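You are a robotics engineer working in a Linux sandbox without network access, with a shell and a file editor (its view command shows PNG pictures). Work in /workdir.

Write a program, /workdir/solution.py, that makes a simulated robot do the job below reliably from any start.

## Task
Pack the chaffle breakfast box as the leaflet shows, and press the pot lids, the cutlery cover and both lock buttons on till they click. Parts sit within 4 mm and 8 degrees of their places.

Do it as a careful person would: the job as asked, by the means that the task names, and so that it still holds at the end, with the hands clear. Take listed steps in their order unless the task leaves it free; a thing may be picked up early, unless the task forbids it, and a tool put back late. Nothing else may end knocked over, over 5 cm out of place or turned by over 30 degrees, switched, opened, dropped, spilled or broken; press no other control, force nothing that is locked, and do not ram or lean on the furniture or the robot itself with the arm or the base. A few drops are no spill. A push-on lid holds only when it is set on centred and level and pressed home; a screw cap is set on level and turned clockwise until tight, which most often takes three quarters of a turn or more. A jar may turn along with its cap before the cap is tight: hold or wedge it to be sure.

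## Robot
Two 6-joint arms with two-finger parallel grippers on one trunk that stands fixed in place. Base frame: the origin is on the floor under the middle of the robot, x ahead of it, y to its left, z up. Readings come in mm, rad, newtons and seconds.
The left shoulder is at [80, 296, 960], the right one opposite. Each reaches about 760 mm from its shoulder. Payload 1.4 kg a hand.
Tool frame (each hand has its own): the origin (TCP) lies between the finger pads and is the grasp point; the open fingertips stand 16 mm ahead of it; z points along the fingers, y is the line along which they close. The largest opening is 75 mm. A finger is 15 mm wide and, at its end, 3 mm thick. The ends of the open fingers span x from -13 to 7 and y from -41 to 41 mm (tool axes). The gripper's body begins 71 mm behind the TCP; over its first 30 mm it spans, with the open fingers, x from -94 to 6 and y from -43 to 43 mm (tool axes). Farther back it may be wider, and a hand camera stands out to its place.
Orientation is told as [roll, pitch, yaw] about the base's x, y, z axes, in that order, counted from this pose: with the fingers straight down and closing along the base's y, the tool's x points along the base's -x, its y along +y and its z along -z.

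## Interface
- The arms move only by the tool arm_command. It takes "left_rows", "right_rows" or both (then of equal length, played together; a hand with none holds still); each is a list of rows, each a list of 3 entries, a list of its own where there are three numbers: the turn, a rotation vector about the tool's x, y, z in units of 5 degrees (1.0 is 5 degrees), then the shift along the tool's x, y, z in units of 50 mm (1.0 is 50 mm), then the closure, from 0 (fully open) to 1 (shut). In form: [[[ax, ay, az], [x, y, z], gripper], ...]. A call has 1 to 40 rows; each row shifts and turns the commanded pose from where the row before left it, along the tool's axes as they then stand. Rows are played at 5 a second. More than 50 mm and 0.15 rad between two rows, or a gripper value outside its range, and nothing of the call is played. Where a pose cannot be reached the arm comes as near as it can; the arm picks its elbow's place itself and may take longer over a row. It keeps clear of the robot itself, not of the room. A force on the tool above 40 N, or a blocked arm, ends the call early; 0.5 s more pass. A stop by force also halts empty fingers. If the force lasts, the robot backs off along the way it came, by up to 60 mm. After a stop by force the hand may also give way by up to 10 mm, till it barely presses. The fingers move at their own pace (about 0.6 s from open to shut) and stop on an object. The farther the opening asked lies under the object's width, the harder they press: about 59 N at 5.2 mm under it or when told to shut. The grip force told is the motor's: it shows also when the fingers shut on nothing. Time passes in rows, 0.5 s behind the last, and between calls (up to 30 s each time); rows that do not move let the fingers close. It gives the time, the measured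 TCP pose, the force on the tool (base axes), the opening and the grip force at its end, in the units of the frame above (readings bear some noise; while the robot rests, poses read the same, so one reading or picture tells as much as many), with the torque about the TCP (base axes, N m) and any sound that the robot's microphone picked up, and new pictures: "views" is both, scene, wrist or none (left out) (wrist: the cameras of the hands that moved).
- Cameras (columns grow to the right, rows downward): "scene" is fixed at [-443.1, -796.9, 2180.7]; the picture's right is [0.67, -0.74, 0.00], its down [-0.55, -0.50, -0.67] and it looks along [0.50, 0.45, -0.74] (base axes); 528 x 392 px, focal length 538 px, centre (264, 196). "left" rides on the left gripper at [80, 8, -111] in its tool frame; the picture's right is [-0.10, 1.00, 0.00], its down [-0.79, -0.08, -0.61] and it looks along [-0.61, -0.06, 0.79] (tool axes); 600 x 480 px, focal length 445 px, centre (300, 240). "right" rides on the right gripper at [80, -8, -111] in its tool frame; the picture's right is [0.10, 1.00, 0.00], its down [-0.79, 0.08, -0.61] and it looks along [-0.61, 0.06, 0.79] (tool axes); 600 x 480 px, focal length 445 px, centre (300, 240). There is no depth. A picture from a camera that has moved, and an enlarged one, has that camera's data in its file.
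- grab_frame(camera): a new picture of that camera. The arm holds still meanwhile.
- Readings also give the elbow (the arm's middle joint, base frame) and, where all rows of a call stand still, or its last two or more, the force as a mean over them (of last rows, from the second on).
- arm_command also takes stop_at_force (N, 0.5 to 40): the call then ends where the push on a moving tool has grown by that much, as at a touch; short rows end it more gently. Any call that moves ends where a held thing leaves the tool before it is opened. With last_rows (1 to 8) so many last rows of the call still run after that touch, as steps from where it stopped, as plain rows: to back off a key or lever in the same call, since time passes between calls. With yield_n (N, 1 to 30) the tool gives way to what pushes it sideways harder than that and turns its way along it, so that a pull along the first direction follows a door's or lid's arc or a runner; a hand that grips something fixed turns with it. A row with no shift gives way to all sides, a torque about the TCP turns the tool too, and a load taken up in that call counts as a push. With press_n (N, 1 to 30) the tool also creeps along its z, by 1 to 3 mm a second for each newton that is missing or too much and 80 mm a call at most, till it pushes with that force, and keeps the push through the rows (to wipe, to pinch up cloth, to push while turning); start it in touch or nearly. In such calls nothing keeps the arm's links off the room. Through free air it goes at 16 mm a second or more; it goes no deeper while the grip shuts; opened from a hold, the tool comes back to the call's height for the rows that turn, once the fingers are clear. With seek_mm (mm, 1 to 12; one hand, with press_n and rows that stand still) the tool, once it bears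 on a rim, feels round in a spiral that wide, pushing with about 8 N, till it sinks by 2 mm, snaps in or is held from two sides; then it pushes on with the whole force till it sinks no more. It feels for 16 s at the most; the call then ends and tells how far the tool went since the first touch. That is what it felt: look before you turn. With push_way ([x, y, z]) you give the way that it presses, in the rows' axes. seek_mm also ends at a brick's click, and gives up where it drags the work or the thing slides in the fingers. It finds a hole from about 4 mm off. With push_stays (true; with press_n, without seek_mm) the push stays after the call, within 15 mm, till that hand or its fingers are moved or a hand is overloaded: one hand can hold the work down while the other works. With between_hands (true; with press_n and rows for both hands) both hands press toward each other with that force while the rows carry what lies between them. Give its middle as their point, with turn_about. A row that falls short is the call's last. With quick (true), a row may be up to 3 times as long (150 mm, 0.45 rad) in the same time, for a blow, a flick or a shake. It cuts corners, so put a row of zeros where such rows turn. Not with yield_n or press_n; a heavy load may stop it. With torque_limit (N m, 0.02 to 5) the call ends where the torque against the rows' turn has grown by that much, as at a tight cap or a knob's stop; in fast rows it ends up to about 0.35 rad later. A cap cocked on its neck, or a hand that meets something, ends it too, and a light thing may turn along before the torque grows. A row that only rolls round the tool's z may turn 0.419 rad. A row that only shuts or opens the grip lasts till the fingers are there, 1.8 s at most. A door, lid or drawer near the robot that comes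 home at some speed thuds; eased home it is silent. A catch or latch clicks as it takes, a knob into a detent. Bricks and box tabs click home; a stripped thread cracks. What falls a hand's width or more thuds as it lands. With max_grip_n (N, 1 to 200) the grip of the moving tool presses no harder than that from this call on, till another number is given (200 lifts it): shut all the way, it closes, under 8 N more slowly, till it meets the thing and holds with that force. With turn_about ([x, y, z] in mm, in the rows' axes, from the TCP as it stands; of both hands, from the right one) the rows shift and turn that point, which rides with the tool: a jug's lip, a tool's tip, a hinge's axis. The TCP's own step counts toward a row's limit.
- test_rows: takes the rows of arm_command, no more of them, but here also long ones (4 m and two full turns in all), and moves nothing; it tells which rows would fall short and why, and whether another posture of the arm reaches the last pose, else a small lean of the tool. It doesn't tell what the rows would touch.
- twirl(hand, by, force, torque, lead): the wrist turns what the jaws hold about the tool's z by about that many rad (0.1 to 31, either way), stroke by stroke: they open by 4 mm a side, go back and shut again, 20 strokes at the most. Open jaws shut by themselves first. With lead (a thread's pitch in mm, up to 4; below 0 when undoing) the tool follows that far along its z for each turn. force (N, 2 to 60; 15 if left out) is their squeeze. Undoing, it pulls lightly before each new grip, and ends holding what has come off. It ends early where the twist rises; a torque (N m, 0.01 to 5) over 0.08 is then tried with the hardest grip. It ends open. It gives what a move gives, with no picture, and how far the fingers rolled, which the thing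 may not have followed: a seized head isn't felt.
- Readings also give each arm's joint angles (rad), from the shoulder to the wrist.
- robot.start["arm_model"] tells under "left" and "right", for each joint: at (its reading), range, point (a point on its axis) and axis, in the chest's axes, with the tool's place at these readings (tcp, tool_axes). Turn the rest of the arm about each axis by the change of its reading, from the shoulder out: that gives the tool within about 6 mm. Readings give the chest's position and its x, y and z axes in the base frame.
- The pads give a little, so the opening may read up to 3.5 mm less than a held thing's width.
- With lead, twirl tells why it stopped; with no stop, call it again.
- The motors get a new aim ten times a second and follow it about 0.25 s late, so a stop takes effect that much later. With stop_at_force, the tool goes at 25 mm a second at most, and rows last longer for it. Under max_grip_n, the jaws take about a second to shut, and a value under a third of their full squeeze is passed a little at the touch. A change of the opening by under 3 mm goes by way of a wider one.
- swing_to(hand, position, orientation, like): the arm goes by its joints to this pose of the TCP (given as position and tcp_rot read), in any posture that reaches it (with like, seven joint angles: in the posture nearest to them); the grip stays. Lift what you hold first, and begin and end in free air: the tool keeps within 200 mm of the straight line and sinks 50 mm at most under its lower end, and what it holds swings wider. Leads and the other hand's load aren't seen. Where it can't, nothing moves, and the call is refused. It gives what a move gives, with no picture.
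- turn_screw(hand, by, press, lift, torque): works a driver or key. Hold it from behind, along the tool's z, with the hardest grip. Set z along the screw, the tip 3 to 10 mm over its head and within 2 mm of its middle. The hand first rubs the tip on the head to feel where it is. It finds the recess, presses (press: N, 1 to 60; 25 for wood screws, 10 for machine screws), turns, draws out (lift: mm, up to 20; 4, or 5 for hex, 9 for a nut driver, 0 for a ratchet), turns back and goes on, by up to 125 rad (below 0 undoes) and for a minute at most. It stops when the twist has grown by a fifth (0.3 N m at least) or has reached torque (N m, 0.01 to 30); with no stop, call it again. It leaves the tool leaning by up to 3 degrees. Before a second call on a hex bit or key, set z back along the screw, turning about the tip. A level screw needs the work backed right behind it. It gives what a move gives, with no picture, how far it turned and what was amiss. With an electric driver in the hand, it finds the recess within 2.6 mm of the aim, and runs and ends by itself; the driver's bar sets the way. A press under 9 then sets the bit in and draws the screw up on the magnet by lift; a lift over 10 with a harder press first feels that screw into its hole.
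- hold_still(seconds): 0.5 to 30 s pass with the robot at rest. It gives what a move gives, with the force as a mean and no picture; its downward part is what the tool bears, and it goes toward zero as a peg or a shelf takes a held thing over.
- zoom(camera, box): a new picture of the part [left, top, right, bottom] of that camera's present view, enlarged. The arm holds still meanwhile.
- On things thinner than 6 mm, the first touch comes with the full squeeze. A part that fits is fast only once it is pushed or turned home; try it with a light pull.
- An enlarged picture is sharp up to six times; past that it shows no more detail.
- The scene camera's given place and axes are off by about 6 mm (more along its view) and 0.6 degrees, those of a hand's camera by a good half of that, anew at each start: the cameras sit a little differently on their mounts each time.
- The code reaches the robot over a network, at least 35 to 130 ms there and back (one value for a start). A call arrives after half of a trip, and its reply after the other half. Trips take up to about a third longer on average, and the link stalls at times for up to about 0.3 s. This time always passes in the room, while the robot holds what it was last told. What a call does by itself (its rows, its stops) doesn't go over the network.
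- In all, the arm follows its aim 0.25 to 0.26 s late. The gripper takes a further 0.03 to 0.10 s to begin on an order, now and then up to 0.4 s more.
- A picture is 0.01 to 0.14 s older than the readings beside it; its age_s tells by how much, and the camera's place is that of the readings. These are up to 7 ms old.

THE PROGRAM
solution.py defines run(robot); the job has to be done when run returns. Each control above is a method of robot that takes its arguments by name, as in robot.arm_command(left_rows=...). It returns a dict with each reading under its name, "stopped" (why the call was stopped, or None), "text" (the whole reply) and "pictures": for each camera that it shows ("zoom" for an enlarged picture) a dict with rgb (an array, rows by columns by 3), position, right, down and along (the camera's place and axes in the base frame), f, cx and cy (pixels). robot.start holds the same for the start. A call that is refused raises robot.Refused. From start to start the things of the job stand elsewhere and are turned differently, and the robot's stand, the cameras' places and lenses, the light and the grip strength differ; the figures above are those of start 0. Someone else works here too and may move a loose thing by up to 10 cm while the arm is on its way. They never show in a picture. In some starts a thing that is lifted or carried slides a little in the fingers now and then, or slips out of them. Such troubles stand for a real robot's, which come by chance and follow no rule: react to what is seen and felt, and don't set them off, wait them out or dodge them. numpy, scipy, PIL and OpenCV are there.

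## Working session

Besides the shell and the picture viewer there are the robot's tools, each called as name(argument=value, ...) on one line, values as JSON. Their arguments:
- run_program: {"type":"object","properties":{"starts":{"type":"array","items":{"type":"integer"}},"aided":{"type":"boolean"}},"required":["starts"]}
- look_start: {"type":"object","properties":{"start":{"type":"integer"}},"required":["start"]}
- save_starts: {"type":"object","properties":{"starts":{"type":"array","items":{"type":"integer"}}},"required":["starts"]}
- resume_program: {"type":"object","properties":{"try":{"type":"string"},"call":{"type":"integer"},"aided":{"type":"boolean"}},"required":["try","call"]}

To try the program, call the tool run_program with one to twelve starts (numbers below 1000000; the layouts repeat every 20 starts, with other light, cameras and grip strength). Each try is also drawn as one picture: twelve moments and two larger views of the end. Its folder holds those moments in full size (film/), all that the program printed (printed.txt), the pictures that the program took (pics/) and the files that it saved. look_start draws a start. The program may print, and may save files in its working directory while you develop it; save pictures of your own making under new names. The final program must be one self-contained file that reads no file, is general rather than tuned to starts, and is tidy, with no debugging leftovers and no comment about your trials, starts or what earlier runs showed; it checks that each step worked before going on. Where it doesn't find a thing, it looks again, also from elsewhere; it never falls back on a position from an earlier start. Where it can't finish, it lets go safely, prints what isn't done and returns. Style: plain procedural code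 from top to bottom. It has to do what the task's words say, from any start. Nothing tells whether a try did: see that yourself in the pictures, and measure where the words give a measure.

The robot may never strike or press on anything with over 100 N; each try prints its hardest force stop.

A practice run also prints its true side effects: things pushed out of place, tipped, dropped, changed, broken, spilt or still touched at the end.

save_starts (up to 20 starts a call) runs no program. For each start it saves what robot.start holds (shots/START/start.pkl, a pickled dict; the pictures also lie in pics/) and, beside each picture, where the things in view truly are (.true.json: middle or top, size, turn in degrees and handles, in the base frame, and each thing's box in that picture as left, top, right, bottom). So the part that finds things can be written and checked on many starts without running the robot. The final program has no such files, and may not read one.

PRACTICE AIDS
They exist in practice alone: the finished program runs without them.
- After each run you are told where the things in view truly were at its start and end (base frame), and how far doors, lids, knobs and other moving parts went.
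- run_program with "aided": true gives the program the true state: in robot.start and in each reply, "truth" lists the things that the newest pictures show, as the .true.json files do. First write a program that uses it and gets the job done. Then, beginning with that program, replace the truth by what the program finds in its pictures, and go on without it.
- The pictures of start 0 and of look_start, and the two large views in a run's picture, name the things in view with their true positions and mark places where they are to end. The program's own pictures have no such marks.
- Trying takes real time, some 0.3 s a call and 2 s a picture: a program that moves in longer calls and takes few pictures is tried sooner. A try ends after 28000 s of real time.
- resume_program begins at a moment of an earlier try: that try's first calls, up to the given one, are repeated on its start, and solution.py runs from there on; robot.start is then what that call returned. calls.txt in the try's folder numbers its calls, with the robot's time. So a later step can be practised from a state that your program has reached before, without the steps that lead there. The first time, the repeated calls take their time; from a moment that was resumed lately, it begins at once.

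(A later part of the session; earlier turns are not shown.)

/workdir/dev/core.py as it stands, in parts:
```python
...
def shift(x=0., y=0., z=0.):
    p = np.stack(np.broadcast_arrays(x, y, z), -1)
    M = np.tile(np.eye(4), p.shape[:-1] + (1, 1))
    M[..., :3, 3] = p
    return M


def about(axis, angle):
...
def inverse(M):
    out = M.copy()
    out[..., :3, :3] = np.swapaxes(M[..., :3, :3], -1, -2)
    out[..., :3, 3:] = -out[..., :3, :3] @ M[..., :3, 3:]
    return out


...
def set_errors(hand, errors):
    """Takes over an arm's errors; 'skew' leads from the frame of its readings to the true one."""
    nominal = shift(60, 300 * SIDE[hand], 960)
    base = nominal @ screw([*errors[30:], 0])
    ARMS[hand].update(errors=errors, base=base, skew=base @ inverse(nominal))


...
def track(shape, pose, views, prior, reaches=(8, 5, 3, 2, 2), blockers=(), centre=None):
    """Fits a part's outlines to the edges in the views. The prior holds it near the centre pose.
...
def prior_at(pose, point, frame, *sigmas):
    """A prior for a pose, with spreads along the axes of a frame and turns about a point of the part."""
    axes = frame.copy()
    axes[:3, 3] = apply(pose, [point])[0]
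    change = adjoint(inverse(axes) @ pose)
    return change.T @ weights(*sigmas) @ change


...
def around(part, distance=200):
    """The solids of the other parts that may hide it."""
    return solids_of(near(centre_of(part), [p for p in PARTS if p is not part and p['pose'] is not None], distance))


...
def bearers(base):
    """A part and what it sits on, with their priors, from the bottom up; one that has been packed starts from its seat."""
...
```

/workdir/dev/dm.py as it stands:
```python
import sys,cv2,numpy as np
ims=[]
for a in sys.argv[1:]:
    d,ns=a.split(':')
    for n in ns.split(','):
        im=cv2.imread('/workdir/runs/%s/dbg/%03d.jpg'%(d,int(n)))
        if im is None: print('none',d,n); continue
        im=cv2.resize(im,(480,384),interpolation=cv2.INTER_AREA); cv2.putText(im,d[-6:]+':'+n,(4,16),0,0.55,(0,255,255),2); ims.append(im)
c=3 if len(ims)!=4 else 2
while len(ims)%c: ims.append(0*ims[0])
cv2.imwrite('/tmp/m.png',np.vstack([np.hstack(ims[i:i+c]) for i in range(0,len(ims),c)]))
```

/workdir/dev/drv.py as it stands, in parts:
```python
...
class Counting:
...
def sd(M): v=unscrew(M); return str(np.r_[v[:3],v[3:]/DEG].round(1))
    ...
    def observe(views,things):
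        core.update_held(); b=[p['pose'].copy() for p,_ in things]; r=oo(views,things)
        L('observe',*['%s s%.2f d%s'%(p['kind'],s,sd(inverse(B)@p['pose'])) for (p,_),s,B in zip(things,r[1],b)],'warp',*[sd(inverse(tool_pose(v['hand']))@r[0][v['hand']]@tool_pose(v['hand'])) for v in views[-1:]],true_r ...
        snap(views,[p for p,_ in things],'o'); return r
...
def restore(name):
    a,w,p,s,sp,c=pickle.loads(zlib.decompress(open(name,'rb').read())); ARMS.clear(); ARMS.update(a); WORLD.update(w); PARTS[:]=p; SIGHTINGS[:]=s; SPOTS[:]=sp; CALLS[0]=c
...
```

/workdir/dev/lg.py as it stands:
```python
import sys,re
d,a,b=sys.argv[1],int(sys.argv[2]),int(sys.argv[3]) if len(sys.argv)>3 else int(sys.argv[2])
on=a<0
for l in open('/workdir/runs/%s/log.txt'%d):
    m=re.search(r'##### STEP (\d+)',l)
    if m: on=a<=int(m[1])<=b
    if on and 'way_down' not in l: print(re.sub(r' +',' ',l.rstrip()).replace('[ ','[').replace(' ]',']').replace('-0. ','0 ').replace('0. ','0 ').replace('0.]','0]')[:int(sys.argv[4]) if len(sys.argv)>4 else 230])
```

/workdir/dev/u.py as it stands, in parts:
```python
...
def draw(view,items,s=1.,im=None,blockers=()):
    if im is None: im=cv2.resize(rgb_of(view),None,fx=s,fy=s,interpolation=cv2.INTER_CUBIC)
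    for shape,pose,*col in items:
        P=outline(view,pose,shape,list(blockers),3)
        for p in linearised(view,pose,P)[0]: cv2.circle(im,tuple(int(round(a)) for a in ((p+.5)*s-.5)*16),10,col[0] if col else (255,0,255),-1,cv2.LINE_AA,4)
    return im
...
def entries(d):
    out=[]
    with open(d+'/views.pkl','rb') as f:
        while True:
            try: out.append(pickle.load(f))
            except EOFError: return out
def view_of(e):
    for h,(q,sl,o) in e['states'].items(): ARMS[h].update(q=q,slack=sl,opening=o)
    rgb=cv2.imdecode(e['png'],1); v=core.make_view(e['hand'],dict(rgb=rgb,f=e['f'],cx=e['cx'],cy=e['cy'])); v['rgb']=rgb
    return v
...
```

```bash
cd /workdir; cat src/d_space.py; sed -n 60,229p src/c_arm.py
```

```text
# ---------------------------------------------------------------- free space

TABLE = 740.
ORIGIN = np.array([100., -1000.])
MAP_SIZE = (900, 1800)
MARGINS = (1, 2, 4, 7, 12)
PARTS = []


def cells(points):
    ij = (points[..., :2] - ORIGIN).astype(np.int32)
    return np.clip(ij[..., 0], 0, MAP_SIZE[0] - 1), np.clip(ij[..., 1], 0, MAP_SIZE[1] - 1)


def stamp(heights, solids):
    """Raises a height map to the tops of solids."""
    for planes, corners in solids:
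        i, j = cells(np.array([corners.min(0) - 10, corners.max(0) + 10]))
        x, y = np.ogrid[i[0]:i[1] + 1, j[0]:j[1] + 1]
        a, b, c, d = planes.T[:, :, None, None].astype(np.float32)
        c = np.where(abs(c) < 1e-4, np.float32(1e-4), c)
        z = -(a * (x + ORIGIN[0] + 0.5).astype(np.float32) + (b * (y + ORIGIN[1] + 0.5) + d).astype(np.float32)) / c
        up = c[:, 0, 0] > 0
        top = z[up].min(0)
        window = heights[i[0]:i[1] + 1, j[0]:j[1] + 1]
        np.maximum(window, np.where(top > z[~up].max(0), top, 0), out=window)


def standing(without=()):
    return [p for p in PARTS if p['pose'] is not None and not p['hand'] and not any(p is w for w in without)]


def relief(without=(), extra=()):
    """Height maps of all that stands on the table, one for each margin that may be kept from it."""
    things = np.zeros(MAP_SIZE, np.float32)
    for part in standing(without):
        stamp(things, moved(part['pose'], KINDS[part['kind']]['solids']))
    stamp(things, extra)
    return [cv2.dilate(np.maximum(things + 0.5 * m, WORLD['fixtures']), np.ones((2 * m + 1, 2 * m + 1), np.uint8))
            for m in MARGINS]


def finger_cloud():
    """Points on both shut fingers, and the side that each belongs to."""
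    points = []
    for z in np.r_[16:-20:-4, -20:-72:-6]:
        x0, x1, thick = (np.interp(-z, -FINGER[:, 0], FINGER[:, k]) for k in (1, 2, 3))
        xs = np.linspace(x0, x1, 4 if z == 16 else 3)
        points += [(x, s * y, z, s) for s in (1, -1) for x in xs for y in (0, thick)]
    return np.array(points)


def block_cloud(corners, spacing):
    low, high = corners.min(0), corners.max(0)
    points = np.array(list(itertools.product(*(np.linspace(a, b, int((b - a) / spacing) + 2) for a, b in zip(low, high)))))
    return points[((points == low) | (points == high)).sum(1) > 1]


FINGER_CLOUD = finger_cloud()
BODY_CLOUD = np.vstack([block_cloud(corners, 16) for corners in BODY + CAMERA])


def fingers(opening):
    return FINGER_CLOUD[:, :3] + FINGER_CLOUD[:, 3:] * [0, opening / 2, 0]


def over_cells(tools, points, openings=0.):
    """For points that ride with tools, their heights and their cells in the flattened map. A fourth column tells the finger."""
    rows = np.concatenate([tools[:, :3, :3], tools[:, :3, 1:2] * np.reshape(openings, (-1, 1, 1)) / 2, tools[:, :3, 3:]], -1)
    rows[:, :2, 4] -= ORIGIN
    columns = np.c_[points, np.zeros((len(points), 4 - points.shape[1])), np.ones(len(points))].astype(np.float32)
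    x, y, z = (rows[:, k].astype(np.float32) @ columns.T for k in range(3))
    return z, x.astype(np.int32) * MAP_SIZE[1] + y.astype(np.int32)


def above(tools, points, heights):
    z, cell = over_cells(tools, points)
    return (z - heights.take(cell, mode='clip')).min(1)


def clearance(tools, openings, maps):
    """For each tool pose, how many of the margins the hand keeps; 0 where it collides."""
    level = np.zeros(len(tools), int)
    for first in range(0, len(tools), 1000):
        some = np.arange(first, min(first + 1000, len(tools)))
        z, cell = over_cells(tools[some], FINGER_CLOUD, openings[some])
        for heights in maps:
            free = (z > heights.take(cell, mode='clip')).all(1)
            if heights is maps[0]:
                free[free] = above(tools[some[free]], BODY_CLOUD, maps[3]) > 4
            some, z, cell = some[free], z[free], cell[free]
            level[some] += 1
    return level


ARM_BALLS = np.array([(1, 0, 0, z, 48) for z in (0, 90, 180, 264)] + [(2, x, 0, 57, 52) for x in (60, 120, 185, 252)]
                     + [(3, 60, 0, -72, 44), (4, 0, 0, 0, 42),
                        (6, -44, 0, -125, 36), (6, -44, 30, -78, 52), (6, -44, -30, -78, 52),
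                        (6, -22, 25, -30, 36), (6, -22, -25, -30, 36), (6, 0, 25, 0, 22), (6, 0, -25, 0, 22),
                        (6, 86, 0, -120, 26), (6, 35, 0, -120, 26)], float)


def balls(hand, q):
    F = links(hand, q)
    return np.stack([apply(F[int(b[0])], [b[1:4]])[..., 0, :] for b in ARM_BALLS], -2)


def body_gap(hand, q):
    """How far the hand is from where it would meet its own upper arm, the arms' plate or the trunk."""
    centres = balls(hand, q)[..., 9:, :]
    along = apply(inverse(links(hand, q)[1]), centres)
    gaps = [norm(along - np.clip(along, 0, [0, 0, 264])) - 50,
            norm(np.maximum(centres[..., ::2] - [150, 890], 0)) - 8,
            norm(np.maximum(abs(centres[..., :2]) - [90, 130], 0))]
    return (np.min(gaps, 0) - ARM_BALLS[9:, 4]).min(-1)


def carried(hand):
    """The corners of the part in the hand, in the tool frame."""
    part = ARMS[hand]['part']
    return apply(part['grasp'], KINDS[part['kind']]['cloud']) if part else np.zeros((0, 3))


def arm_gap(hand, q, other_q=None):
    """The distance between the arms, with what they hold, for each set of joint angles."""
    clouds = []
    for h, angles in ((hand, q), (OTHER[hand], true_joints(OTHER[hand]) if other_q is None else other_q)):
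        load = carried(h)
        load = load[::len(load) // 24 + 1]
        clouds.append((np.concatenate([balls(h, angles), apply(links(h, angles)[6], load)], -2),
                       np.r_[ARM_BALLS[:, 4], np.full(len(load), 15.)]))
    (a, ra), (b, rb) = clouds
    return (norm(a[..., :, None, :] - b[..., None, :, :]) - ra[:, None] - rb).min((-1, -2))


def headroom(hand, q, maps):
    """How far the arm and its load stay above the things on the table."""
    cloud = np.vstack([BODY_CLOUD, fingers(ARMS[hand]['opening']), carried(hand)])
    wrist = balls(hand, q)[:, 6:10] - [0, 0, 40]
    return np.minimum(above(links(hand, q)[6], cloud, maps[-1]), (wrist[..., 2] - maps[-1][cells(wrist)]).min(1))


def raised(hand, q, height):
    """Joint angles with the tool lifted, and drawn back where it would be out of reach."""
    tool = links(hand, q)[6]
    inward = unit(shoulder(hand)[:2] - tool[:2, 3])
    for back in (0, 10, 25, 50, 90):
        new = solve_joints(hand, shift(*(inward * back), height) @ tool)
        new[3] = min(new[3], HIGH[3] - 0.02 + ARMS[hand]['errors'][9])
        if joint_room(hand, new) > 0:
            return new
    return q


def home(hand):
    s = SIDE[hand]
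    return solve_joints(hand, shift(290, 440 * s, 950) @ about(2, 0.55 * s) @ about(1, np.pi - 0.1))


def route(hand, goal, maps):
    """A way for the joints that passes over everything, or None. An open pot is kept level."""
    start, part = true_joints(hand), ARMS[hand]['part']
    full = bool(part) and KINDS[part['kind']].get('full', False)

    def gaps(q):
        lean = np.arccos(np.clip((links(hand, q)[6] @ part['grasp'])[:, 2, 2], -1, 1)).max() / DEG if full else 0
        return np.array([headroom(hand, q, maps).min(), arm_gap(hand, q).min(), body_gap(hand, q).min(), 12 - lean])
    least = np.minimum([10, 25, 0, 0], gaps(np.array([start, goal])) - [1, 4, 1, 3])
    ways = [[start, goal]]
    for height in (25, 55, 90, 140):
        a, b = raised(hand, start, height), raised(hand, goal, height)
        ways += [[start, b, goal], [start, a, goal], [start, a, b, goal]]
    a, b = solve_joints(hand, links(hand, np.array([start, goal]))[6] @ shift(z=-70))
    ways += [way for way in ([start, b, goal], [start, a, goal], [start, a, b, goal]) if joint_room(hand, np.array(way[1:-1])).min() > 0]
    back = start + (home(hand) - start) * [1, 0, 0, 0, 0, 0]
    ways += [[start, via, raised(hand, goal, 70), goal] for via in (back, (start + home(hand)) / 2)]
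    ways += [[start, raised(hand, start, 70), home(hand), raised(hand, goal, 70), goal]]
    for direct, way in itertools.product((True, False) if full else (False, True), ways):
        if direct:
            tools = links(hand, way)[6]
            way = np.vstack([start] + [straight(hand, a, b)[1:] for a, b in zip(tools, tools[1:])])
            if joint_room(hand, way[1:]).min() < -0.01 or abs(np.diff(way, axis=0)).max() > 1:
                continue
        if (gaps(in_rows(hand, way, 0.3)) >= least).all():
            return list(way)
    return None


def travel(hand, goal, maps=None, rest=0):
    """Brings an arm to true joint angles through free air; the other arm makes way if need be."""
    maps, other, loaded = maps or relief(), OTHER[hand], bool(ARMS[hand]['part'])
    may_yield = norm(true_joints(other) - home(other)) > 0.1 and norm(goal - home(hand)) > 0 and not ARMS[other]['part']
    way = None if may_yield and arm_gap(hand, goal) < 30 else route(hand, goal, maps)
    if way is None and may_yield:
        travel(other, home(other), maps)
        way = route(hand, goal, maps)
    if way is None:
        raise Setback(f'no free way for the {hand} arm')
    way = [ARMS[hand]['aim']] + [read_joints(hand, q) + ARMS[hand]['sag'] for q in way[1:]]
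    send(hand, in_rows(hand, np.clip(way, LOW - [0, 0, 0.06, 0, 0, 0], HIGH), 0.7 if loaded else 1., loaded), rest)
    return np.stack([-s * swing, lift, elbow, pitch - lift - elbow + np.pi,
                     np.pi / 2 - s * np.arcsin(np.clip(M[..., 1, 2], -1, 1)),
                     s * np.arctan2(M[..., 1, 0], M[..., 1, 1])], -1)


def error_terms(hand, q, slack):
    """What a joint's true angle differs by from its reading: offset, sag, backlash, side of the load."""
    F = links(hand, q)
    p = [M[:3, 3] for M in F]
    centres = np.array([p[0], (p[1] + p[2]) / 2, (p[2] + p[3]) / 2, 0.3 * p[3] + 0.7 * p[4], p[4],
                        apply(F[6], [[-44, 0, -90]])[0]])
    force = np.outer([0, 1.47, 0.98, 0.47, 0.4, 0.55], [0, 0, -9.81e-3])
    load = np.cumsum(np.c_[force, np.cross(centres, force)][::-1], 0)[::-1]
    torque = (load * joint_screws(hand, F).T).sum(1)
    return np.hstack([np.diag(v) for v in (np.ones(6), torque, slack, np.tanh(torque / 0.05))])


def true_joints(hand, q=None):
    arm = ARMS[hand]
    q = arm['q'] if q is None else q
    return q + error_terms(hand, q, arm['slack']) @ arm['errors'][6:30]


def read_joints(hand, true):
    """What the joints read when they truly stand at these angles."""
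    return true + (true - ARMS[hand]['errors'][6:12]) - true_joints(hand, true - ARMS[hand]['errors'][6:12])


def tool_pose(hand):
    return links(hand, true_joints(hand))[6]


def joint_room(hand, q):
    """How far true joint angles are from the nearest limit; below zero where they cannot be had."""
    read = q - ARMS[hand]['errors'][6:12]
    room = np.minimum(read - LOW, HIGH - read).min(-1)
    return np.nan_to_num(np.minimum(room, q[..., 2] - LOW[2]), nan=-1.)


def nominal_mount(hand):
    s = SIDE[hand]
    along = unit(np.array([-0.6064, -0.0591 * s, 0.793]))
    down = unit(np.cross(along, [-0.097 * s, 0.9953, 0]))
    M = shift(80.4, 7.8 * s, -111)
    M[:3, :3] = np.c_[np.cross(down, along), down, along]
    return M


def mount(hand):
    return nominal_mount(hand) @ screw(ARMS[hand]['errors'][:6])


def finger_corners(side, rows):
    return np.array([(x, side * y, z) for z, x0, x1, thick in rows for x in (x0, x1) for y in (0, thick)])


FINGER_SOLIDS = {s: [solid(finger_corners(s, rows), 1.5) for rows in (FINGER[:3], FINGER[2:])] for s in (1, -1)}
BODY = [block(-94, 6, -44, 44, -101, -71), block(-74, -14, -30, 30, -200, -101)]
CAMERA = [block(74, 102, -22, 22, -134, -106), block(-14, 76, -6, 6, -130, -112)]
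BODY_SOLIDS = [solid(corners, 4) for corners in (block(-94, 6, -62, 62, -101, -62), BODY[1])]
CAMERA_SOLIDS = [solid(corners, 4) for corners in CAMERA]
LINK_SOLIDS = {1: solid(block(-35, 35, -35, 35, -30, 294)), 2: solid(block(-30, 275, -35, 35, -20, 90)),
               3: solid(block(-35, 35, -35, 35, -100, 30))}


def arm_solids(hand, frames, opening, camera=True):
    parts = BODY_SOLIDS + (CAMERA_SOLIDS if camera else [])
    for s in (1, -1):
        parts = parts + moved(shift(y=s * opening / 2), FINGER_SOLIDS[s])
    return moved(frames[6], parts) + [moved(frames[k], [body])[0] for k, body in LINK_SOLIDS.items() if camera]


def read(reply):
    """Takes over the readings of a reply, and counts the clicks that were heard."""
    WORLD['heard'] += bool(re.search(r'heard:.*(click|snap)', reply.get('text', '')))
    for hand, arm in ARMS.items():
        if hand + '_position' in reply:
            M = shift(*reply[hand + '_position'])
            M[:3, :3] = Rotation.from_euler('xyz', reply[hand + '_tcp_rot']).as_matrix()
            q = solve_joints(hand, arm['skew'] @ M @ about(1, np.pi), 0.9999)
            arm['slack'] = np.clip(arm['slack'] + (q - arm.get('q', q)) / BACKLASH, -1, 1)
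            arm.update(q=q, opening=reply[hand + '_opening'], force=np.array(reply[hand + '_wrist_force']))
    return reply


def resync(hand):
    """Sets the commanded pose to the one that is read, so that it is known again."""
    arm, robot = ARMS[hand], WORLD['robot']
    arm['aim'] = arm['q'].copy()
    M = inverse(arm['skew']) @ links(hand, arm['aim'])[6] @ about(1, np.pi)
    try:
        read(robot.swing_to(hand=hand, position=M[:3, 3].tolist(),
                            orientation=Rotation.from_matrix(M[:3, :3]).as_euler('xyz').tolist()))
    except robot.Refused:
        pass


def send(hand, path=(), rest=0, **options):
    """Plays commanded joint angles, one set a row, and then some rows at rest."""
    arm = ARMS[hand]
    path = [arm['aim']] + list(path)
    path = np.array(path + [path[-1]] * rest)
    tools = links(hand, path)[6]
    steps = unscrew(inverse(tools[:-1]) @ tools[1:])
    rows = [[(v[3:] / (5 * DEG)).round(6).tolist(), (v[:3] / 50).round(6).tolist(), arm['closure']] for v in steps]
    for first in range(0, len(rows), 40):
        try:
            reply = read(WORLD['robot'].arm_command(**{hand + '_rows': rows[first:first + 40]}, **options))
        except WORLD['robot'].Refused as refusal:
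            raise Setback(f'the {hand} arm refused a move') from refusal
        arm['aim'] = path[min(first + 40, len(rows))]
        if reply['stopped'] or 'out of reach' in reply['text']:
            resync(hand)
            raise Setback(f'the {hand} arm stopped: {reply["stopped"] or "out of reach"}')
    return reply


def in_rows(hand, corners, pace, gently=False):
    """Cuts a path through joint angles into rows, at a share of the greatest speed; gently eases in and out."""
    dense = np.vstack([np.linspace(a, b, 25)[1:] for a, b in zip(corners, corners[1:])])
    dense = np.vstack([corners[0], dense])
    tools = links(hand, dense)[6]
    steps = unscrew(inverse(tools[:-1]) @ tools[1:])
    cost = np.max([norm(steps[:, :3]) / 48, norm(steps[:, 3:]) / 0.143, abs(np.diff(dense, axis=0)).max(1) / 0.25], 0)
    done = np.r_[0, np.cumsum(cost + 1e-9)] / pace
    marks = np.linspace(0, done[-1], int(done[-1]) + 2)[1:]
    if gently:
        marks = np.convolve(np.r_[0, 0, marks, done[-1], done[-1]], np.ones(3) / 3, 'valid')
    return np.array([np.interp(marks, done, column) for column in dense.T]).T


def grip(hand, opening, force=200):
    """Opens or shuts the fingers. A thing that turns between them may end the call early, so it is repeated."""
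    ARMS[hand]['closure'] = float(np.clip(1 - opening / FULL_OPENING, 0, 1))
    try:
        send(hand, rest=1, max_grip_n=force)
    except Setback:
        send(hand, rest=1, max_grip_n=force)


def straight(hand, start, goal, pieces=6):
    """True joint angles along the straight way between two tool poses."""
    step = unscrew(inverse(start) @ goal)
    return solve_joints(hand, start @ screw(np.linspace(0, 1, pieces + 1)[:, None] * step))


def slide(hand, goal, speed=60., rest=0):
    """Moves the tool straight to a pose (speed in mm/s), with each joint led by its friction."""
    arm = ARMS[hand]
    way = straight(hand, tool_pose(hand), goal)
    if joint_room(hand, way[1:]).min() < -0.03:
        raise Setback(f'the {hand} arm cannot go straight there')
    way = way + np.linspace(arm['q'] - way[0], read_joints(hand, way[-1]) - way[-1], len(way))
    rows = in_rows(hand, way, min(speed / 240, 0.8))
    lead = STICTION * np.tanh(np.diff(rows, axis=0, prepend=way[:1]) / (0.15 * DEG))
    rows = np.clip(rows + lead + arm['sag'], LOW - [0, 0, 0.06, 0, 0, 0], HIGH)
    send(hand, np.vstack([in_rows(hand, [arm['aim'], rows[0]], 1.), rows[1:]]), rest)
    return lead[-1]


def settle(hand, goal, tolerance=0.7, tries=5, speed=60., point=(0, 0, 0)):
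    """Slides to a pose and repeats it, asking a little less each time, until a point that rides with the tool reads there."""
    arm = ARMS[hand]
    for done in range(tries):
        lead = slide(hand, goal, speed)
        arm['sag'] = np.clip(0.6 * arm['sag'] + 0.4 * (arm['aim'] - lead - arm['q']), -1.5 * DEG, 1.5 * DEG)
        miss = (apply(tool_pose(hand), [point]) - apply(goal, [point]))[0]
        if norm(miss * [1, 1, 0.6]) < tolerance * (1 + 0.04 * done ** 2):
            break
    return miss
```

```bash
cd /workdir; cat > /tmp/i1.py <<'E'
import sys; sys.path.insert(0,'/workdir/dev')
import drv; from drv import *
ims=[]
for run,ck,idx in (('022_start23','23_690.1',(124,125,126)),('022_start31','31_423.9',(79,80,81,82)),('022_start27','27_434.4',(81,82,83))):
    restore('/workdir/ck/%s.ck'%ck)
    for h,a in ARMS.items(): set_errors(h,a['errors'])
    E=entries('/workdir/runs/'+run); views=[view_of(E[i]) for i in idx]
    box=WORLD['box']; ice=[p for p in PARTS if p['kind']=='ice pack'][0]
    ice.update(pose=box['pose']@STEPS[5][2],on=box)
    observe(views[:2],bearers(box))
    shape=KINDS['ice pack']; res=[]
    for dz in (0,7,14):
      for pit in (-0.2,0,0.2):
        st=ice['pose']@shift(z=dz+26)@about(1,pit)@shift(z=-26)
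        pr=prior_at(st,shape['middle'],np.eye(4),4,4,8,8,8,3)
        f=track(shape,st,views,pr,(10,7,5,3,2,2),around(ice))
        res.append((f[2],f[3],f[0]))
    for s,c,p in sorted(res,key=lambda r:-r[0])[:3]:
        M=shift(z=-26.5)@inverse(ice['pose'])@p@shift(z=26.5); print(run,'%.2f'%s,c,sd(M))
    p=max(res,key=lambda r:r[0])[2]
    for v in views[:3]: ims.append(draw(v,[(shape,p)]))
cv2.imwrite('/tmp/m.png',np.vstack([np.hstack([cv2.resize(i,(480,384)) for i in ims[k:k+3]]) for k in (0,3,6)])[...,::-1])
E
python3 /tmp/i1.py
```

```text
022_start23 0.79 212 [-1.3 -1.9  7.2 -6.3 -8.9  0.6]
022_start23 0.77 210 [-1.3 -1.8  7.2 -6.2 -8.8  0.6]
022_start23 0.76 209 [-1.4 -1.8  7.2 -6.2 -8.8  0.5]
022_start31 0.69 279 [-0.3  0.9  7.5 -2.5 -9.8  0.3]
022_start31 0.69 277 [-0.4  0.8  7.5 -2.7 -9.8  0.3]
022_start31 0.69 280 [-0.3  0.9  7.5 -2.5 -9.8  0.3]
022_start27 0.75 176 [-0.7  0.3 -1.   1.3 -0.  -0.5]
022_start27 0.71 142 [-0.9 -0.1 -1.1  0.1 -0.3 -0.3]
022_start27 0.70 140 [-1.  -0.  -1.1  0.4 -0.3 -0.3]
```

View /tmp/m.png

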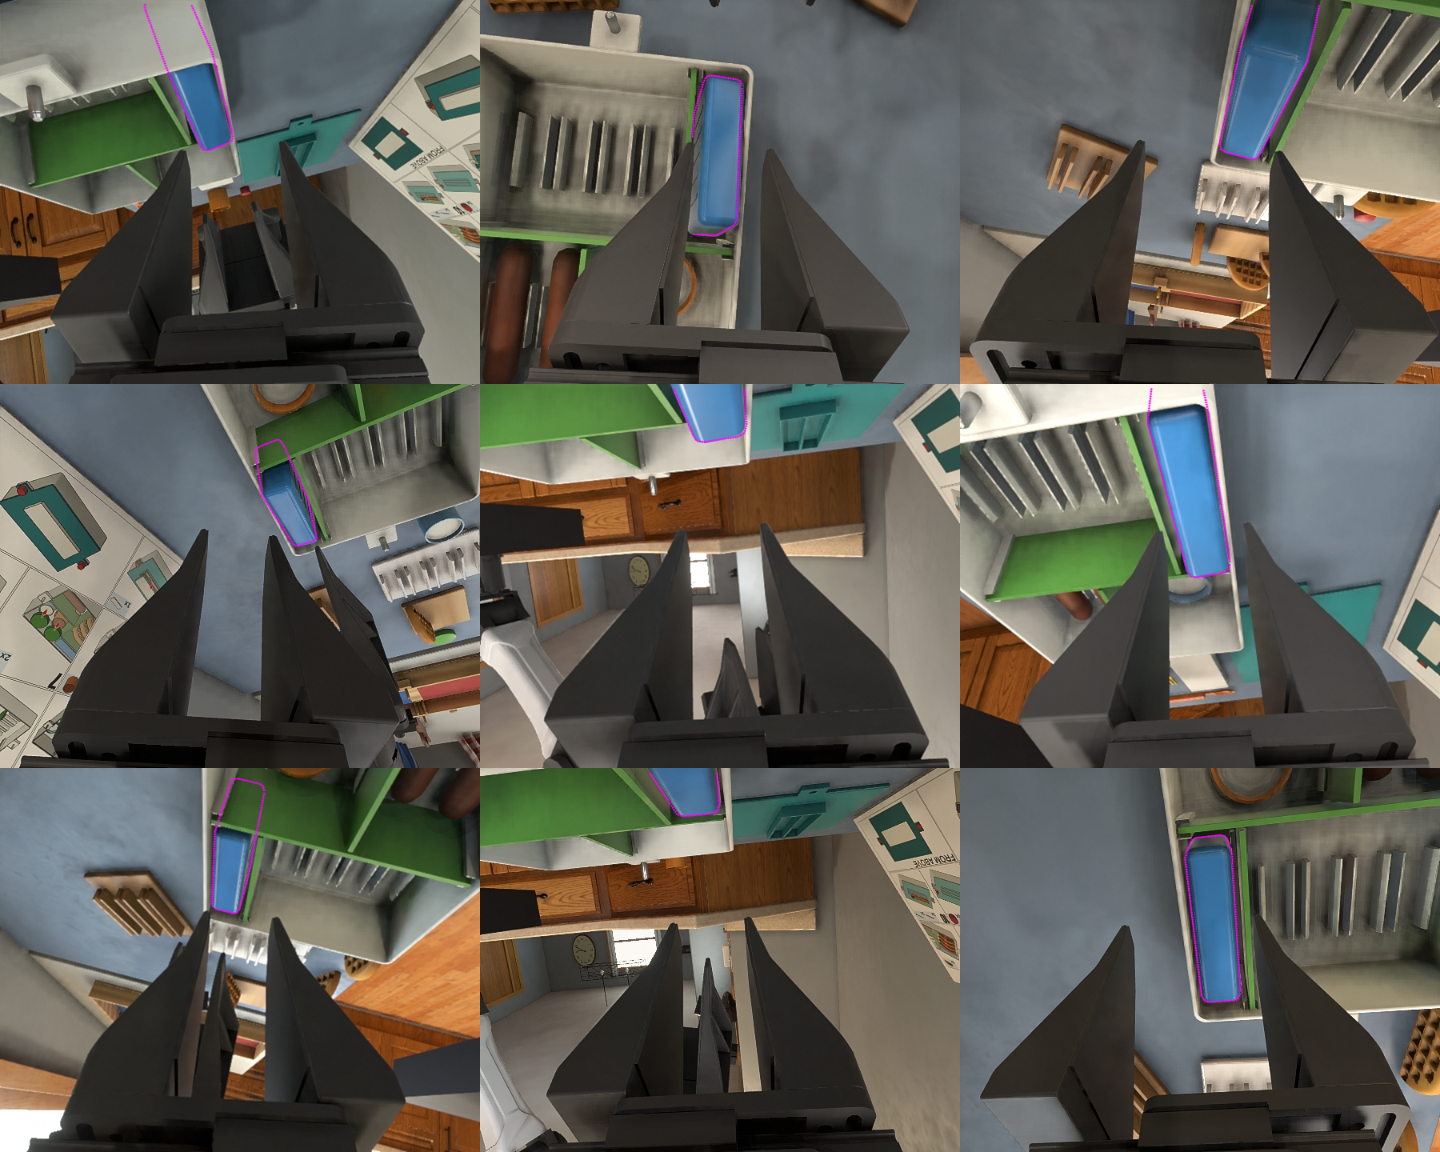

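```bash
cd /workdir; python3 dev/lg.py 022_start33 0 0 260 | tail -42; echo; python3 dev/lg.py 022_start38 0 0 200 | head -24; grep -n "out of reach" -B6 runs/022_start31/log.txt | cut -c1-300 | head -30
```

```text
 329.2 c226 p61 find_again -> stand False [682. 129. 752.] -74.62
 329.2 c226 p61 observe stand s0.89 d[1.4 0.2 0 0 0.1 1.7] long divider s0.84 d[-1.4 -9.6 -1.5 0.3 0.6 2.3] warp [-0.2 0.2 -0.3 0 0 -0.1]
 329.2 c226 p61 observe stand s0.92 d[0.3 -0.2 0 0.1 0.1 0.1] short divider s0.93 d[-1.4 -6.5 -0.6 0.1 0 1.2] warp [-0.1 0 0 0 0.1 -0]
 329.2 c226 p61 observe stand s0.93 d[0 -0.1 0 0.1 0 -0] short divider s0.88 d[-3.2 0.3 -0.3 0.2 -0.2 -1.1] warp [0 0 0 0 0.1 -0]
 329.2 c226 p61 look_for -> [682. 127. 752.] [-0.02 0 1.]
 329.2 c226 p61 grab left short divider [648. 119. 775.] mark 6.14 which 0 span 3 lean40 roll0 at [-35. 0 58.] slant [0 0 0]
 340.2 c229 p62 observe stand s0.50 d[-1.3 0.5 -0.2 0 0 -0.5] short divider s0.98 d[-1.1 1. -0.2 0.1 0 -0.5] warp [0.8 0.1 -0.4 0 0.1 0]
 343.2 c231 p62 lower -> [0] left -3.02 F [-1. -1. 1.] xy [-0.9 0.4]
 346.8 c235 p62 grab -> opening 2.00
 347.6 c236 p62 drag stand [0.4 -9.8 0 -0.1 0 4.1] lean39 roll0
 354.3 c241 p62 drag -> [673. 125. 752.]
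 354.3 c241 p62 look_for stand
 365.3 c251 p67 find_again -> stand True [675. 125. 752.] -69.34
 365.3 c251 p67 observe stand s0.89 d[-0.1 0.1 0 0.1 0 0.1] long divider s0.77 d[-0.3 -1. 0.7 0.5 -0.2 -0.8] warp [-0.1 0 -0.1 0.1 0 -0]
 365.3 c251 p67 observe stand s0.89 d[0.1 0.3 0 0 0 -0] short divider s0.88 d[0.2 -0.1 0.4 -0.2 0 -0.9] warp [0 -0.1 -0.1 0 0 0]
 365.3 c251 p67 observe stand s0.90 d[0 0 0 0 0 0] short divider s0.81 d[0 -1.4 0.9 0 -0.1 0.6] warp [0 0 -0.1 0 0 0]
 365.3 c251 p67 look_for -> [676. 126. 752.] [-0.01 0.02 1.]
 365.3 c251 p67 grab left long divider [697. 134. 773.] mark 9.15 which 0 span 3 lean63 roll2 at [-48. 0 50] slant [0 0 0]
 370.5 c254 p68 observe stand s1.00 d[0.2 -0.1 0.1 0 0 -0.3] long divider s0.65 d[1.4 -0.7 0.2 0 0 -0.6] warp [0.2 0 0.1 0 0 -0]
 377.2 c260 p68 lower -> [8. 0] left 0.86 F [0 0 1.] xy [-1. -0.3]
 379.0 c262 p68 grab -> opening 2.20
 380.6 c264 p69 set_down left long divider [371. -127. 743.] drop 0.00 lean63 roll0
 384.9 c266 p69 TEXT left hand out of reach, approached as far as the arm can: row 21 (row 21: the arm would meet the robot's body; short by 12.0 mm and 0.0 rad) q [1.264, 0.585, 0.0, 1.667, 0.304, 2.559, 0.855]
 390.6 c267 p69 recover !!! the left arm stopped: out of reach [2.1, 21.7]
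 390.6 c267 p69 set_down left long divider [371. -127. 743.] drop 0.00 lean63 roll0
 390.6 c268 p69 TEXT left hand out of reach, approached as far as the arm can: row 1 (row 1: the arm would meet the robot's body; short by 5.0 mm and 0.0 rad) q [1.262, 0.585, 0.0, 1.669, 0.3, 2.557, 0.855]
 392.9 c269 p69 recover !!! the left arm stopped: out of reach [2.1, 21.7]
 392.9 c269 p69 set_down left long divider [371. -127. 743.] drop 0.00 lean63 roll0
 392.9 c270 p69 TEXT left hand out of reach, approached as far as the arm can: row 1 (row 1: the arm would meet the robot's body; short by 4.0 mm and 0.0 rad) q [1.262, 0.588, 0.0, 1.67, 0.291, 2.557, 0.855]
 395.0 c271 p69 recover !!! the left arm stopped: out of reach [2.1, 21.7]
 395.0 c271 p69 set_down left long divider [371. -127. 743.] drop 0.00 lean63 roll0
 395.0 c272 p69 TEXT left hand out of reach, approached as far as the arm can: row 1 (row 1: the arm would meet the robot's body; short by 4.0 mm and 0.0 rad) q [1.262, 0.588, 0.0, 1.67, 0.291, 2.557, 0.855]
 397.1 c273 p69 recover !!! the left arm stopped: out of reach [2.1, 21.7]
 397.1 c273 p69 set_down left long divider [371. -127. 743.] drop 0.00 lean63 roll0
 397.1 c274 p69 TEXT left hand out of reach, approached as far as the arm can: row 2 (row 2: the arm would meet the robot's body; short by 8.0 mm and 0.0 rad) q [1.26, 0.588, 0.0, 1.672, 0.29, 2.555, 0.853]
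 399.5 c275 p69 recover !!! the left arm stopped: out of reach [2.1, 21.7]
 399.5 c275 p69 set_down left long divider [371. -127. 743.] drop 0.00 lean63 roll0
 399.5 c276 p69 TEXT left hand out of reach, approached as far as the arm can: row 1 (row 1: the arm would meet the robot's body; short by 4.0 mm and 0.0 rad) q [1.26, 0.588, 0.0, 1.672, 0.29, 2.555, 0.852]
 401.7 c277 p69 GIVING UP STEP 0 the left arm stopped: out of reach
 401.7 c277 p69 set_down left long divider [360 135. 740] drop 0.00 lean63 roll0
 409.2 c279 p70 observe long divider s0.89 d[0.1 -0.6 2.6 -0.1 -0.6 0.3] warp [0 0 0 0 0 -0]
 412.0 c281 p70 lower -> [-3.5] left 0.18 F [-3. -1. 4.] xy [0.8 -0.9]

 117.2 c77 p35 ##### STEP 0 long divider
 117.2 c77 p35 box_goal -> [534. -84.] [409. -74.] ['cheese pot', 'pot lid', 'pot lid', 'button']
 117.2 c77 p35 grab right cheese pot [321. -151. 758.] mark 15.96 which 0 span 38 lean0 roll0 at [-2. 0 36.] slant [0 0 0]
 129.4 c81 p36 observe cheese pot s0.91 d[0.1 -1. -0.1 -0.1 0 0.6] warp [0.1 0 -0.2 0 0.1 0]
 133.3 c85 p36 lower -> [8.8 0] left -1.49 F [-1. -1. 1.] xy [-1.2 -0.4]
 135.6 c87 p36 grab -> opening 36.90
 137.1 c89 p37 set_down right cheese pot [305. -360 740] drop 0.00 lean0 roll0
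 140.4 c91 p38 observe cheese pot s0.71 d[0.4 -0.1 -0.1 -0.3 0 -0.2] warp [0 0 0 0 0 0]
 143.0 c93 p38 lower -> [-3.5] left -1.38 F [-1. -1. 5.] xy [-0.6 0.2]
 146.0 c96 p38 grab right pot lid [388. -100 745.] mark 14.80 which 0 span 45 lean0 roll0 at [-2. 0 17.] slant [0 0 0]
 150.9 c99 p39 observe pot lid s0.92 d[-2. 3.1 -0.3 0 0 -0.5] warp [0.3 -0.1 -0.8 0 0 0]
 156.0 c103 p39 settle -> [2. -18.8 35.5]
 158.0 c104 p39 lower -> [0] left 47.95 F [-9. -6. 28.] xy [2.3 -19.4]
 158.0 c104 p39 recover !!! the fingers met something beside the pot lid [74.9, 60.4]
 158.0 c104 p39 box_goal -> [534. -84.] [409. -74.] ['pot lid', 'pot lid', 'button']
 158.0 c104 p39 grab right pot lid [387. -97. 745.] mark 14.64 which 0 span 45 lean8 roll0 at [2. 0 17.] slant [0 0 0]
 162.7 c107 p40 observe pot lid s0.82 d[-0.3 1.1 -0.4 0 0 -0] warp [0.3 0 -1. 0 0 0]
 168.0 c111 p40 settle -> [4. -21.3 36.9]
 169.9 c112 p40 lower -> [0] left 50.36 F [-6. -3. 29.] xy [4.2 -21.2]
 169.9 c112 p40 recover !!! the fingers met something beside the pot lid [74.9, 65.8]
 169.9 c112 p40 box_goal -> [534. -84.] [409. -74.] ['pot lid', 'pot lid', 'button']
 169.9 c112 p40 grab right pot lid [386. -96. 744.] mark 14.97 which 0 span 45 lean0 roll0 at [-1. 0 18.] slant [0 0 0]
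 174.8 c115 p41 observe pot lid s0.84 d[-0.1 0.4 -0.4 0 0 -0.2] warp [0.1 0 -1. 0 0 -0]
 180.1 c119 p41 settle -> [3.9 -18.9 35.3]
203- 799.2 c584 p122 observe box s0.76 d[-0.6  0.1  0.  -0.  -0.1  0. ] cheese pot s0.59 d[-1.   1.6 -0.5 -0.1 -0.   0.1] warp [ 0.2 -0.4  0.   0.   0.   0.1] 
204- 799.2 c584 p122 seat_error -> cheese pot [-0.9  1.2 -0.6] 1.17
205- 801.8 c585 p122 === CHECKPOINT step 12 call 585 cpu 92 rss 326 00:33
206- 801.8 c585 p122 ##### STEP 12 pot lid
207- 801.8 c585 p122 grab right pot lid [290.  -4. 745.] mark 15.24 which 0 span 45  lean21 roll0 at [ 5.  0. 18.] slant [0. 0. 0.]
208- 810.1 c589 p123  observe pot lid s0.98 d[ 0.7  0.1 -0.5  0.1  0.  -1.4] warp [-0.3 -0.  -1.3  0.  -0.  -0. ] 
209: 811.4 c591 p123  TEXT right hand out of reach, approached as far as the arm can: row 2 (row 2: the arm would meet the robot's body; short by 6.0 mm and 0.0 rad) q [0.956, 0.527, 0.0, 1.944, 0.408, 1.822, 0.904]
210: 813.3 c592 p123 recover !!! the right arm stopped: out of reach [42.7, 64.7]
```

```bash
cd /workdir; python3 dev/dm.py 022_start38:35,37,38,39; sed -n 1,60p src/c_arm.py
```

```text
# ---------------------------------------------------------------- the arms

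SIDE = {'left': 1, 'right': -1}
OTHER = {'left': 'right', 'right': 'left'}
LOW = np.array([-2.583, -1.536, 0.42, -1.536, 0.25, -2.059])
HIGH = np.array([3.019, 2.059, 3.054, 1.536, 2.89, 2.059])
STICTION = np.array([0.12, 0.4, 0.3, 0.3, 0.25, 0.2]) * DEG
BACKLASH = np.array([0.12, 0.05, 0.05, 0.05, 0.05, 0.05]) * DEG
STIFFNESS = np.array([80, 80, 80, 30, 10, 10]) * 1e3
FULL_OPENING = 75.
FINGERTIP = 16.
FINGER = np.array([[16, -6, 5, 2.5], [-10, -30, 5.5, 6.5], [-20, -39, 6, 10], [-52, -68, 6, 23.5],
                   [-71, -94, 6, 24]])       # z, least x, greatest x, thickness
ARMS = {}
WORLD = {}


def shoulder(hand):
    return ARMS[hand]['base'][:3, 3]


def set_errors(hand, errors):
    """Takes over an arm's errors; 'skew' leads from the frame of its readings to the true one."""
    nominal = shift(60, 300 * SIDE[hand], 960)
    base = nominal @ screw([*errors[30:], 0])
    ARMS[hand].update(errors=errors, base=base, skew=base @ inverse(nominal))


def links(hand, q):
    """The frames of the six joints and of the tool."""
    s, q = SIDE[hand], np.moveaxis(np.asarray(q, float), -1, 0)
    steps = [ARMS[hand]['base'] @ about(2, -s * q[0]), shift(20) @ about(1, q[1]),
             shift(z=264) @ about(1, q[2] - np.pi / 2), shift(245, 0, 60) @ about(1, q[3] - np.pi / 2),
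             shift(z=-74) @ about(0, s * (q[4] - np.pi / 2)), about(2, s * q[5]),
             shift(-44, 0, -166.3) @ about(1, np.pi)]
    return list(itertools.accumulate(steps, np.matmul))


def joint_screws(hand, frames):
    """How each joint moves the tool, as six columns of screws in the base frame."""
    s = SIDE[hand]
    axes = np.array([F[:3, k] * sign for F, k, sign in zip(frames, (2, 1, 1, 1, 0, 2), (-s, 1, 1, 1, s, s))])
    return np.c_[np.cross([F[:3, 3] for F in frames[:6]], axes), axes].T


def solve_joints(hand, tool, straightest=np.inf):
    """The joint angles for a tool pose; not a number where it is out of reach, unless the elbow's cosine is capped."""
    s, tool = SIDE[hand], inverse(ARMS[hand]['base']) @ tool
    wrist = apply(tool, [[-44, 0, -166.3]])[..., 0, :]
    swing = np.arctan2(wrist[..., 1], wrist[..., 0])
    M = about(2, -swing) @ tool @ about(1, np.pi)
    pitch = np.arctan2(M[..., 0, 2], M[..., 2, 2])
    out, up = norm(wrist[..., :2]) - 20 + 74 * np.sin(pitch), wrist[..., 2] + 74 * np.cos(pitch)
    upper, fore = 264, np.hypot(245, 60)
    with np.errstate(invalid='ignore'):
        bend = np.arccos(np.minimum((out ** 2 + up ** 2 - upper ** 2 - fore ** 2) / (2 * upper * fore), straightest))
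    lift = np.arctan2(out, up) - np.arctan2(fore * np.sin(bend), upper + fore * np.cos(bend))
    elbow = bend + np.arctan2(60, 245)
    return np.stack([-s * swing, lift, elbow, pitch - lift - elbow + np.pi,
```

View /workdir/runs/022_start38/film.png

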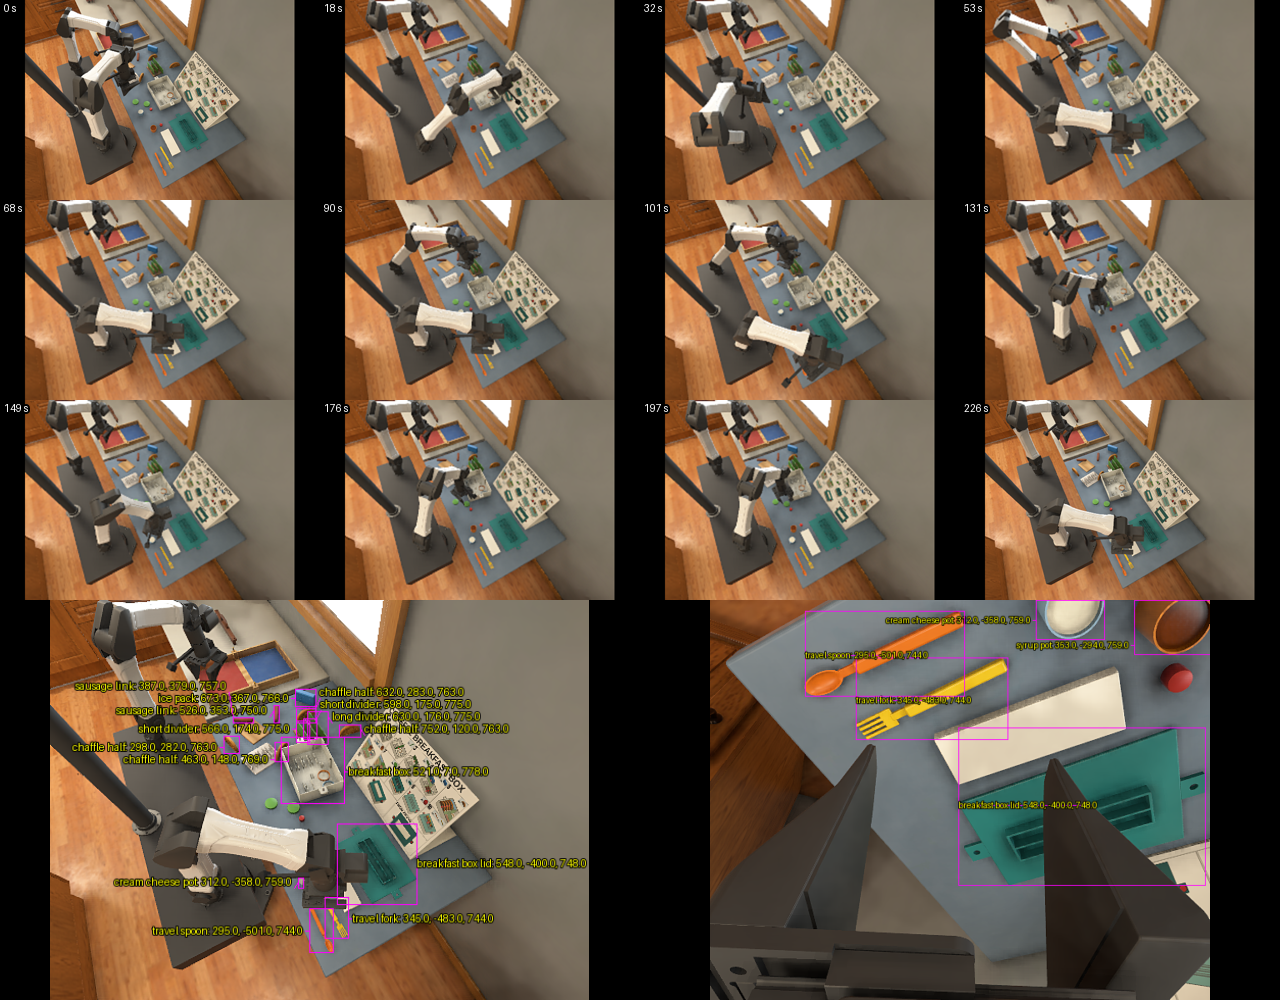

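```bash
cd /workdir; python3 dev/dm.py 022_start38:35,38,39,40,41,42; python3 - <<'E'
from PIL import Image
import glob
fs=sorted(glob.glob('/workdir/runs/022_start38/film/*.png'))[6:12]
W=Image.new('RGB',(1500,800))
for k,f in enumerate(fs):
    im=Image.open(f); w,h=im.size; W.paste(im.crop((int(w*.25),int(h*.2),int(w*.75),int(h*.75))).resize((500,400),Image.LANCZOS),(k%3*500,k//3*400))
W.save('/tmp/f.png'); print(fs,w,h)
E
```

```text
['/workdir/runs/022_start38/film/06_101s.png', '/workdir/runs/022_start38/film/07_131s.png', '/workdir/runs/022_start38/film/08_149s.png', '/workdir/runs/022_start38/film/09_176s.png', '/workdir/runs/022_start38/film/10_197s.png', '/workdir/runs/022_start38/film/11_226s.png'] 640 400
```

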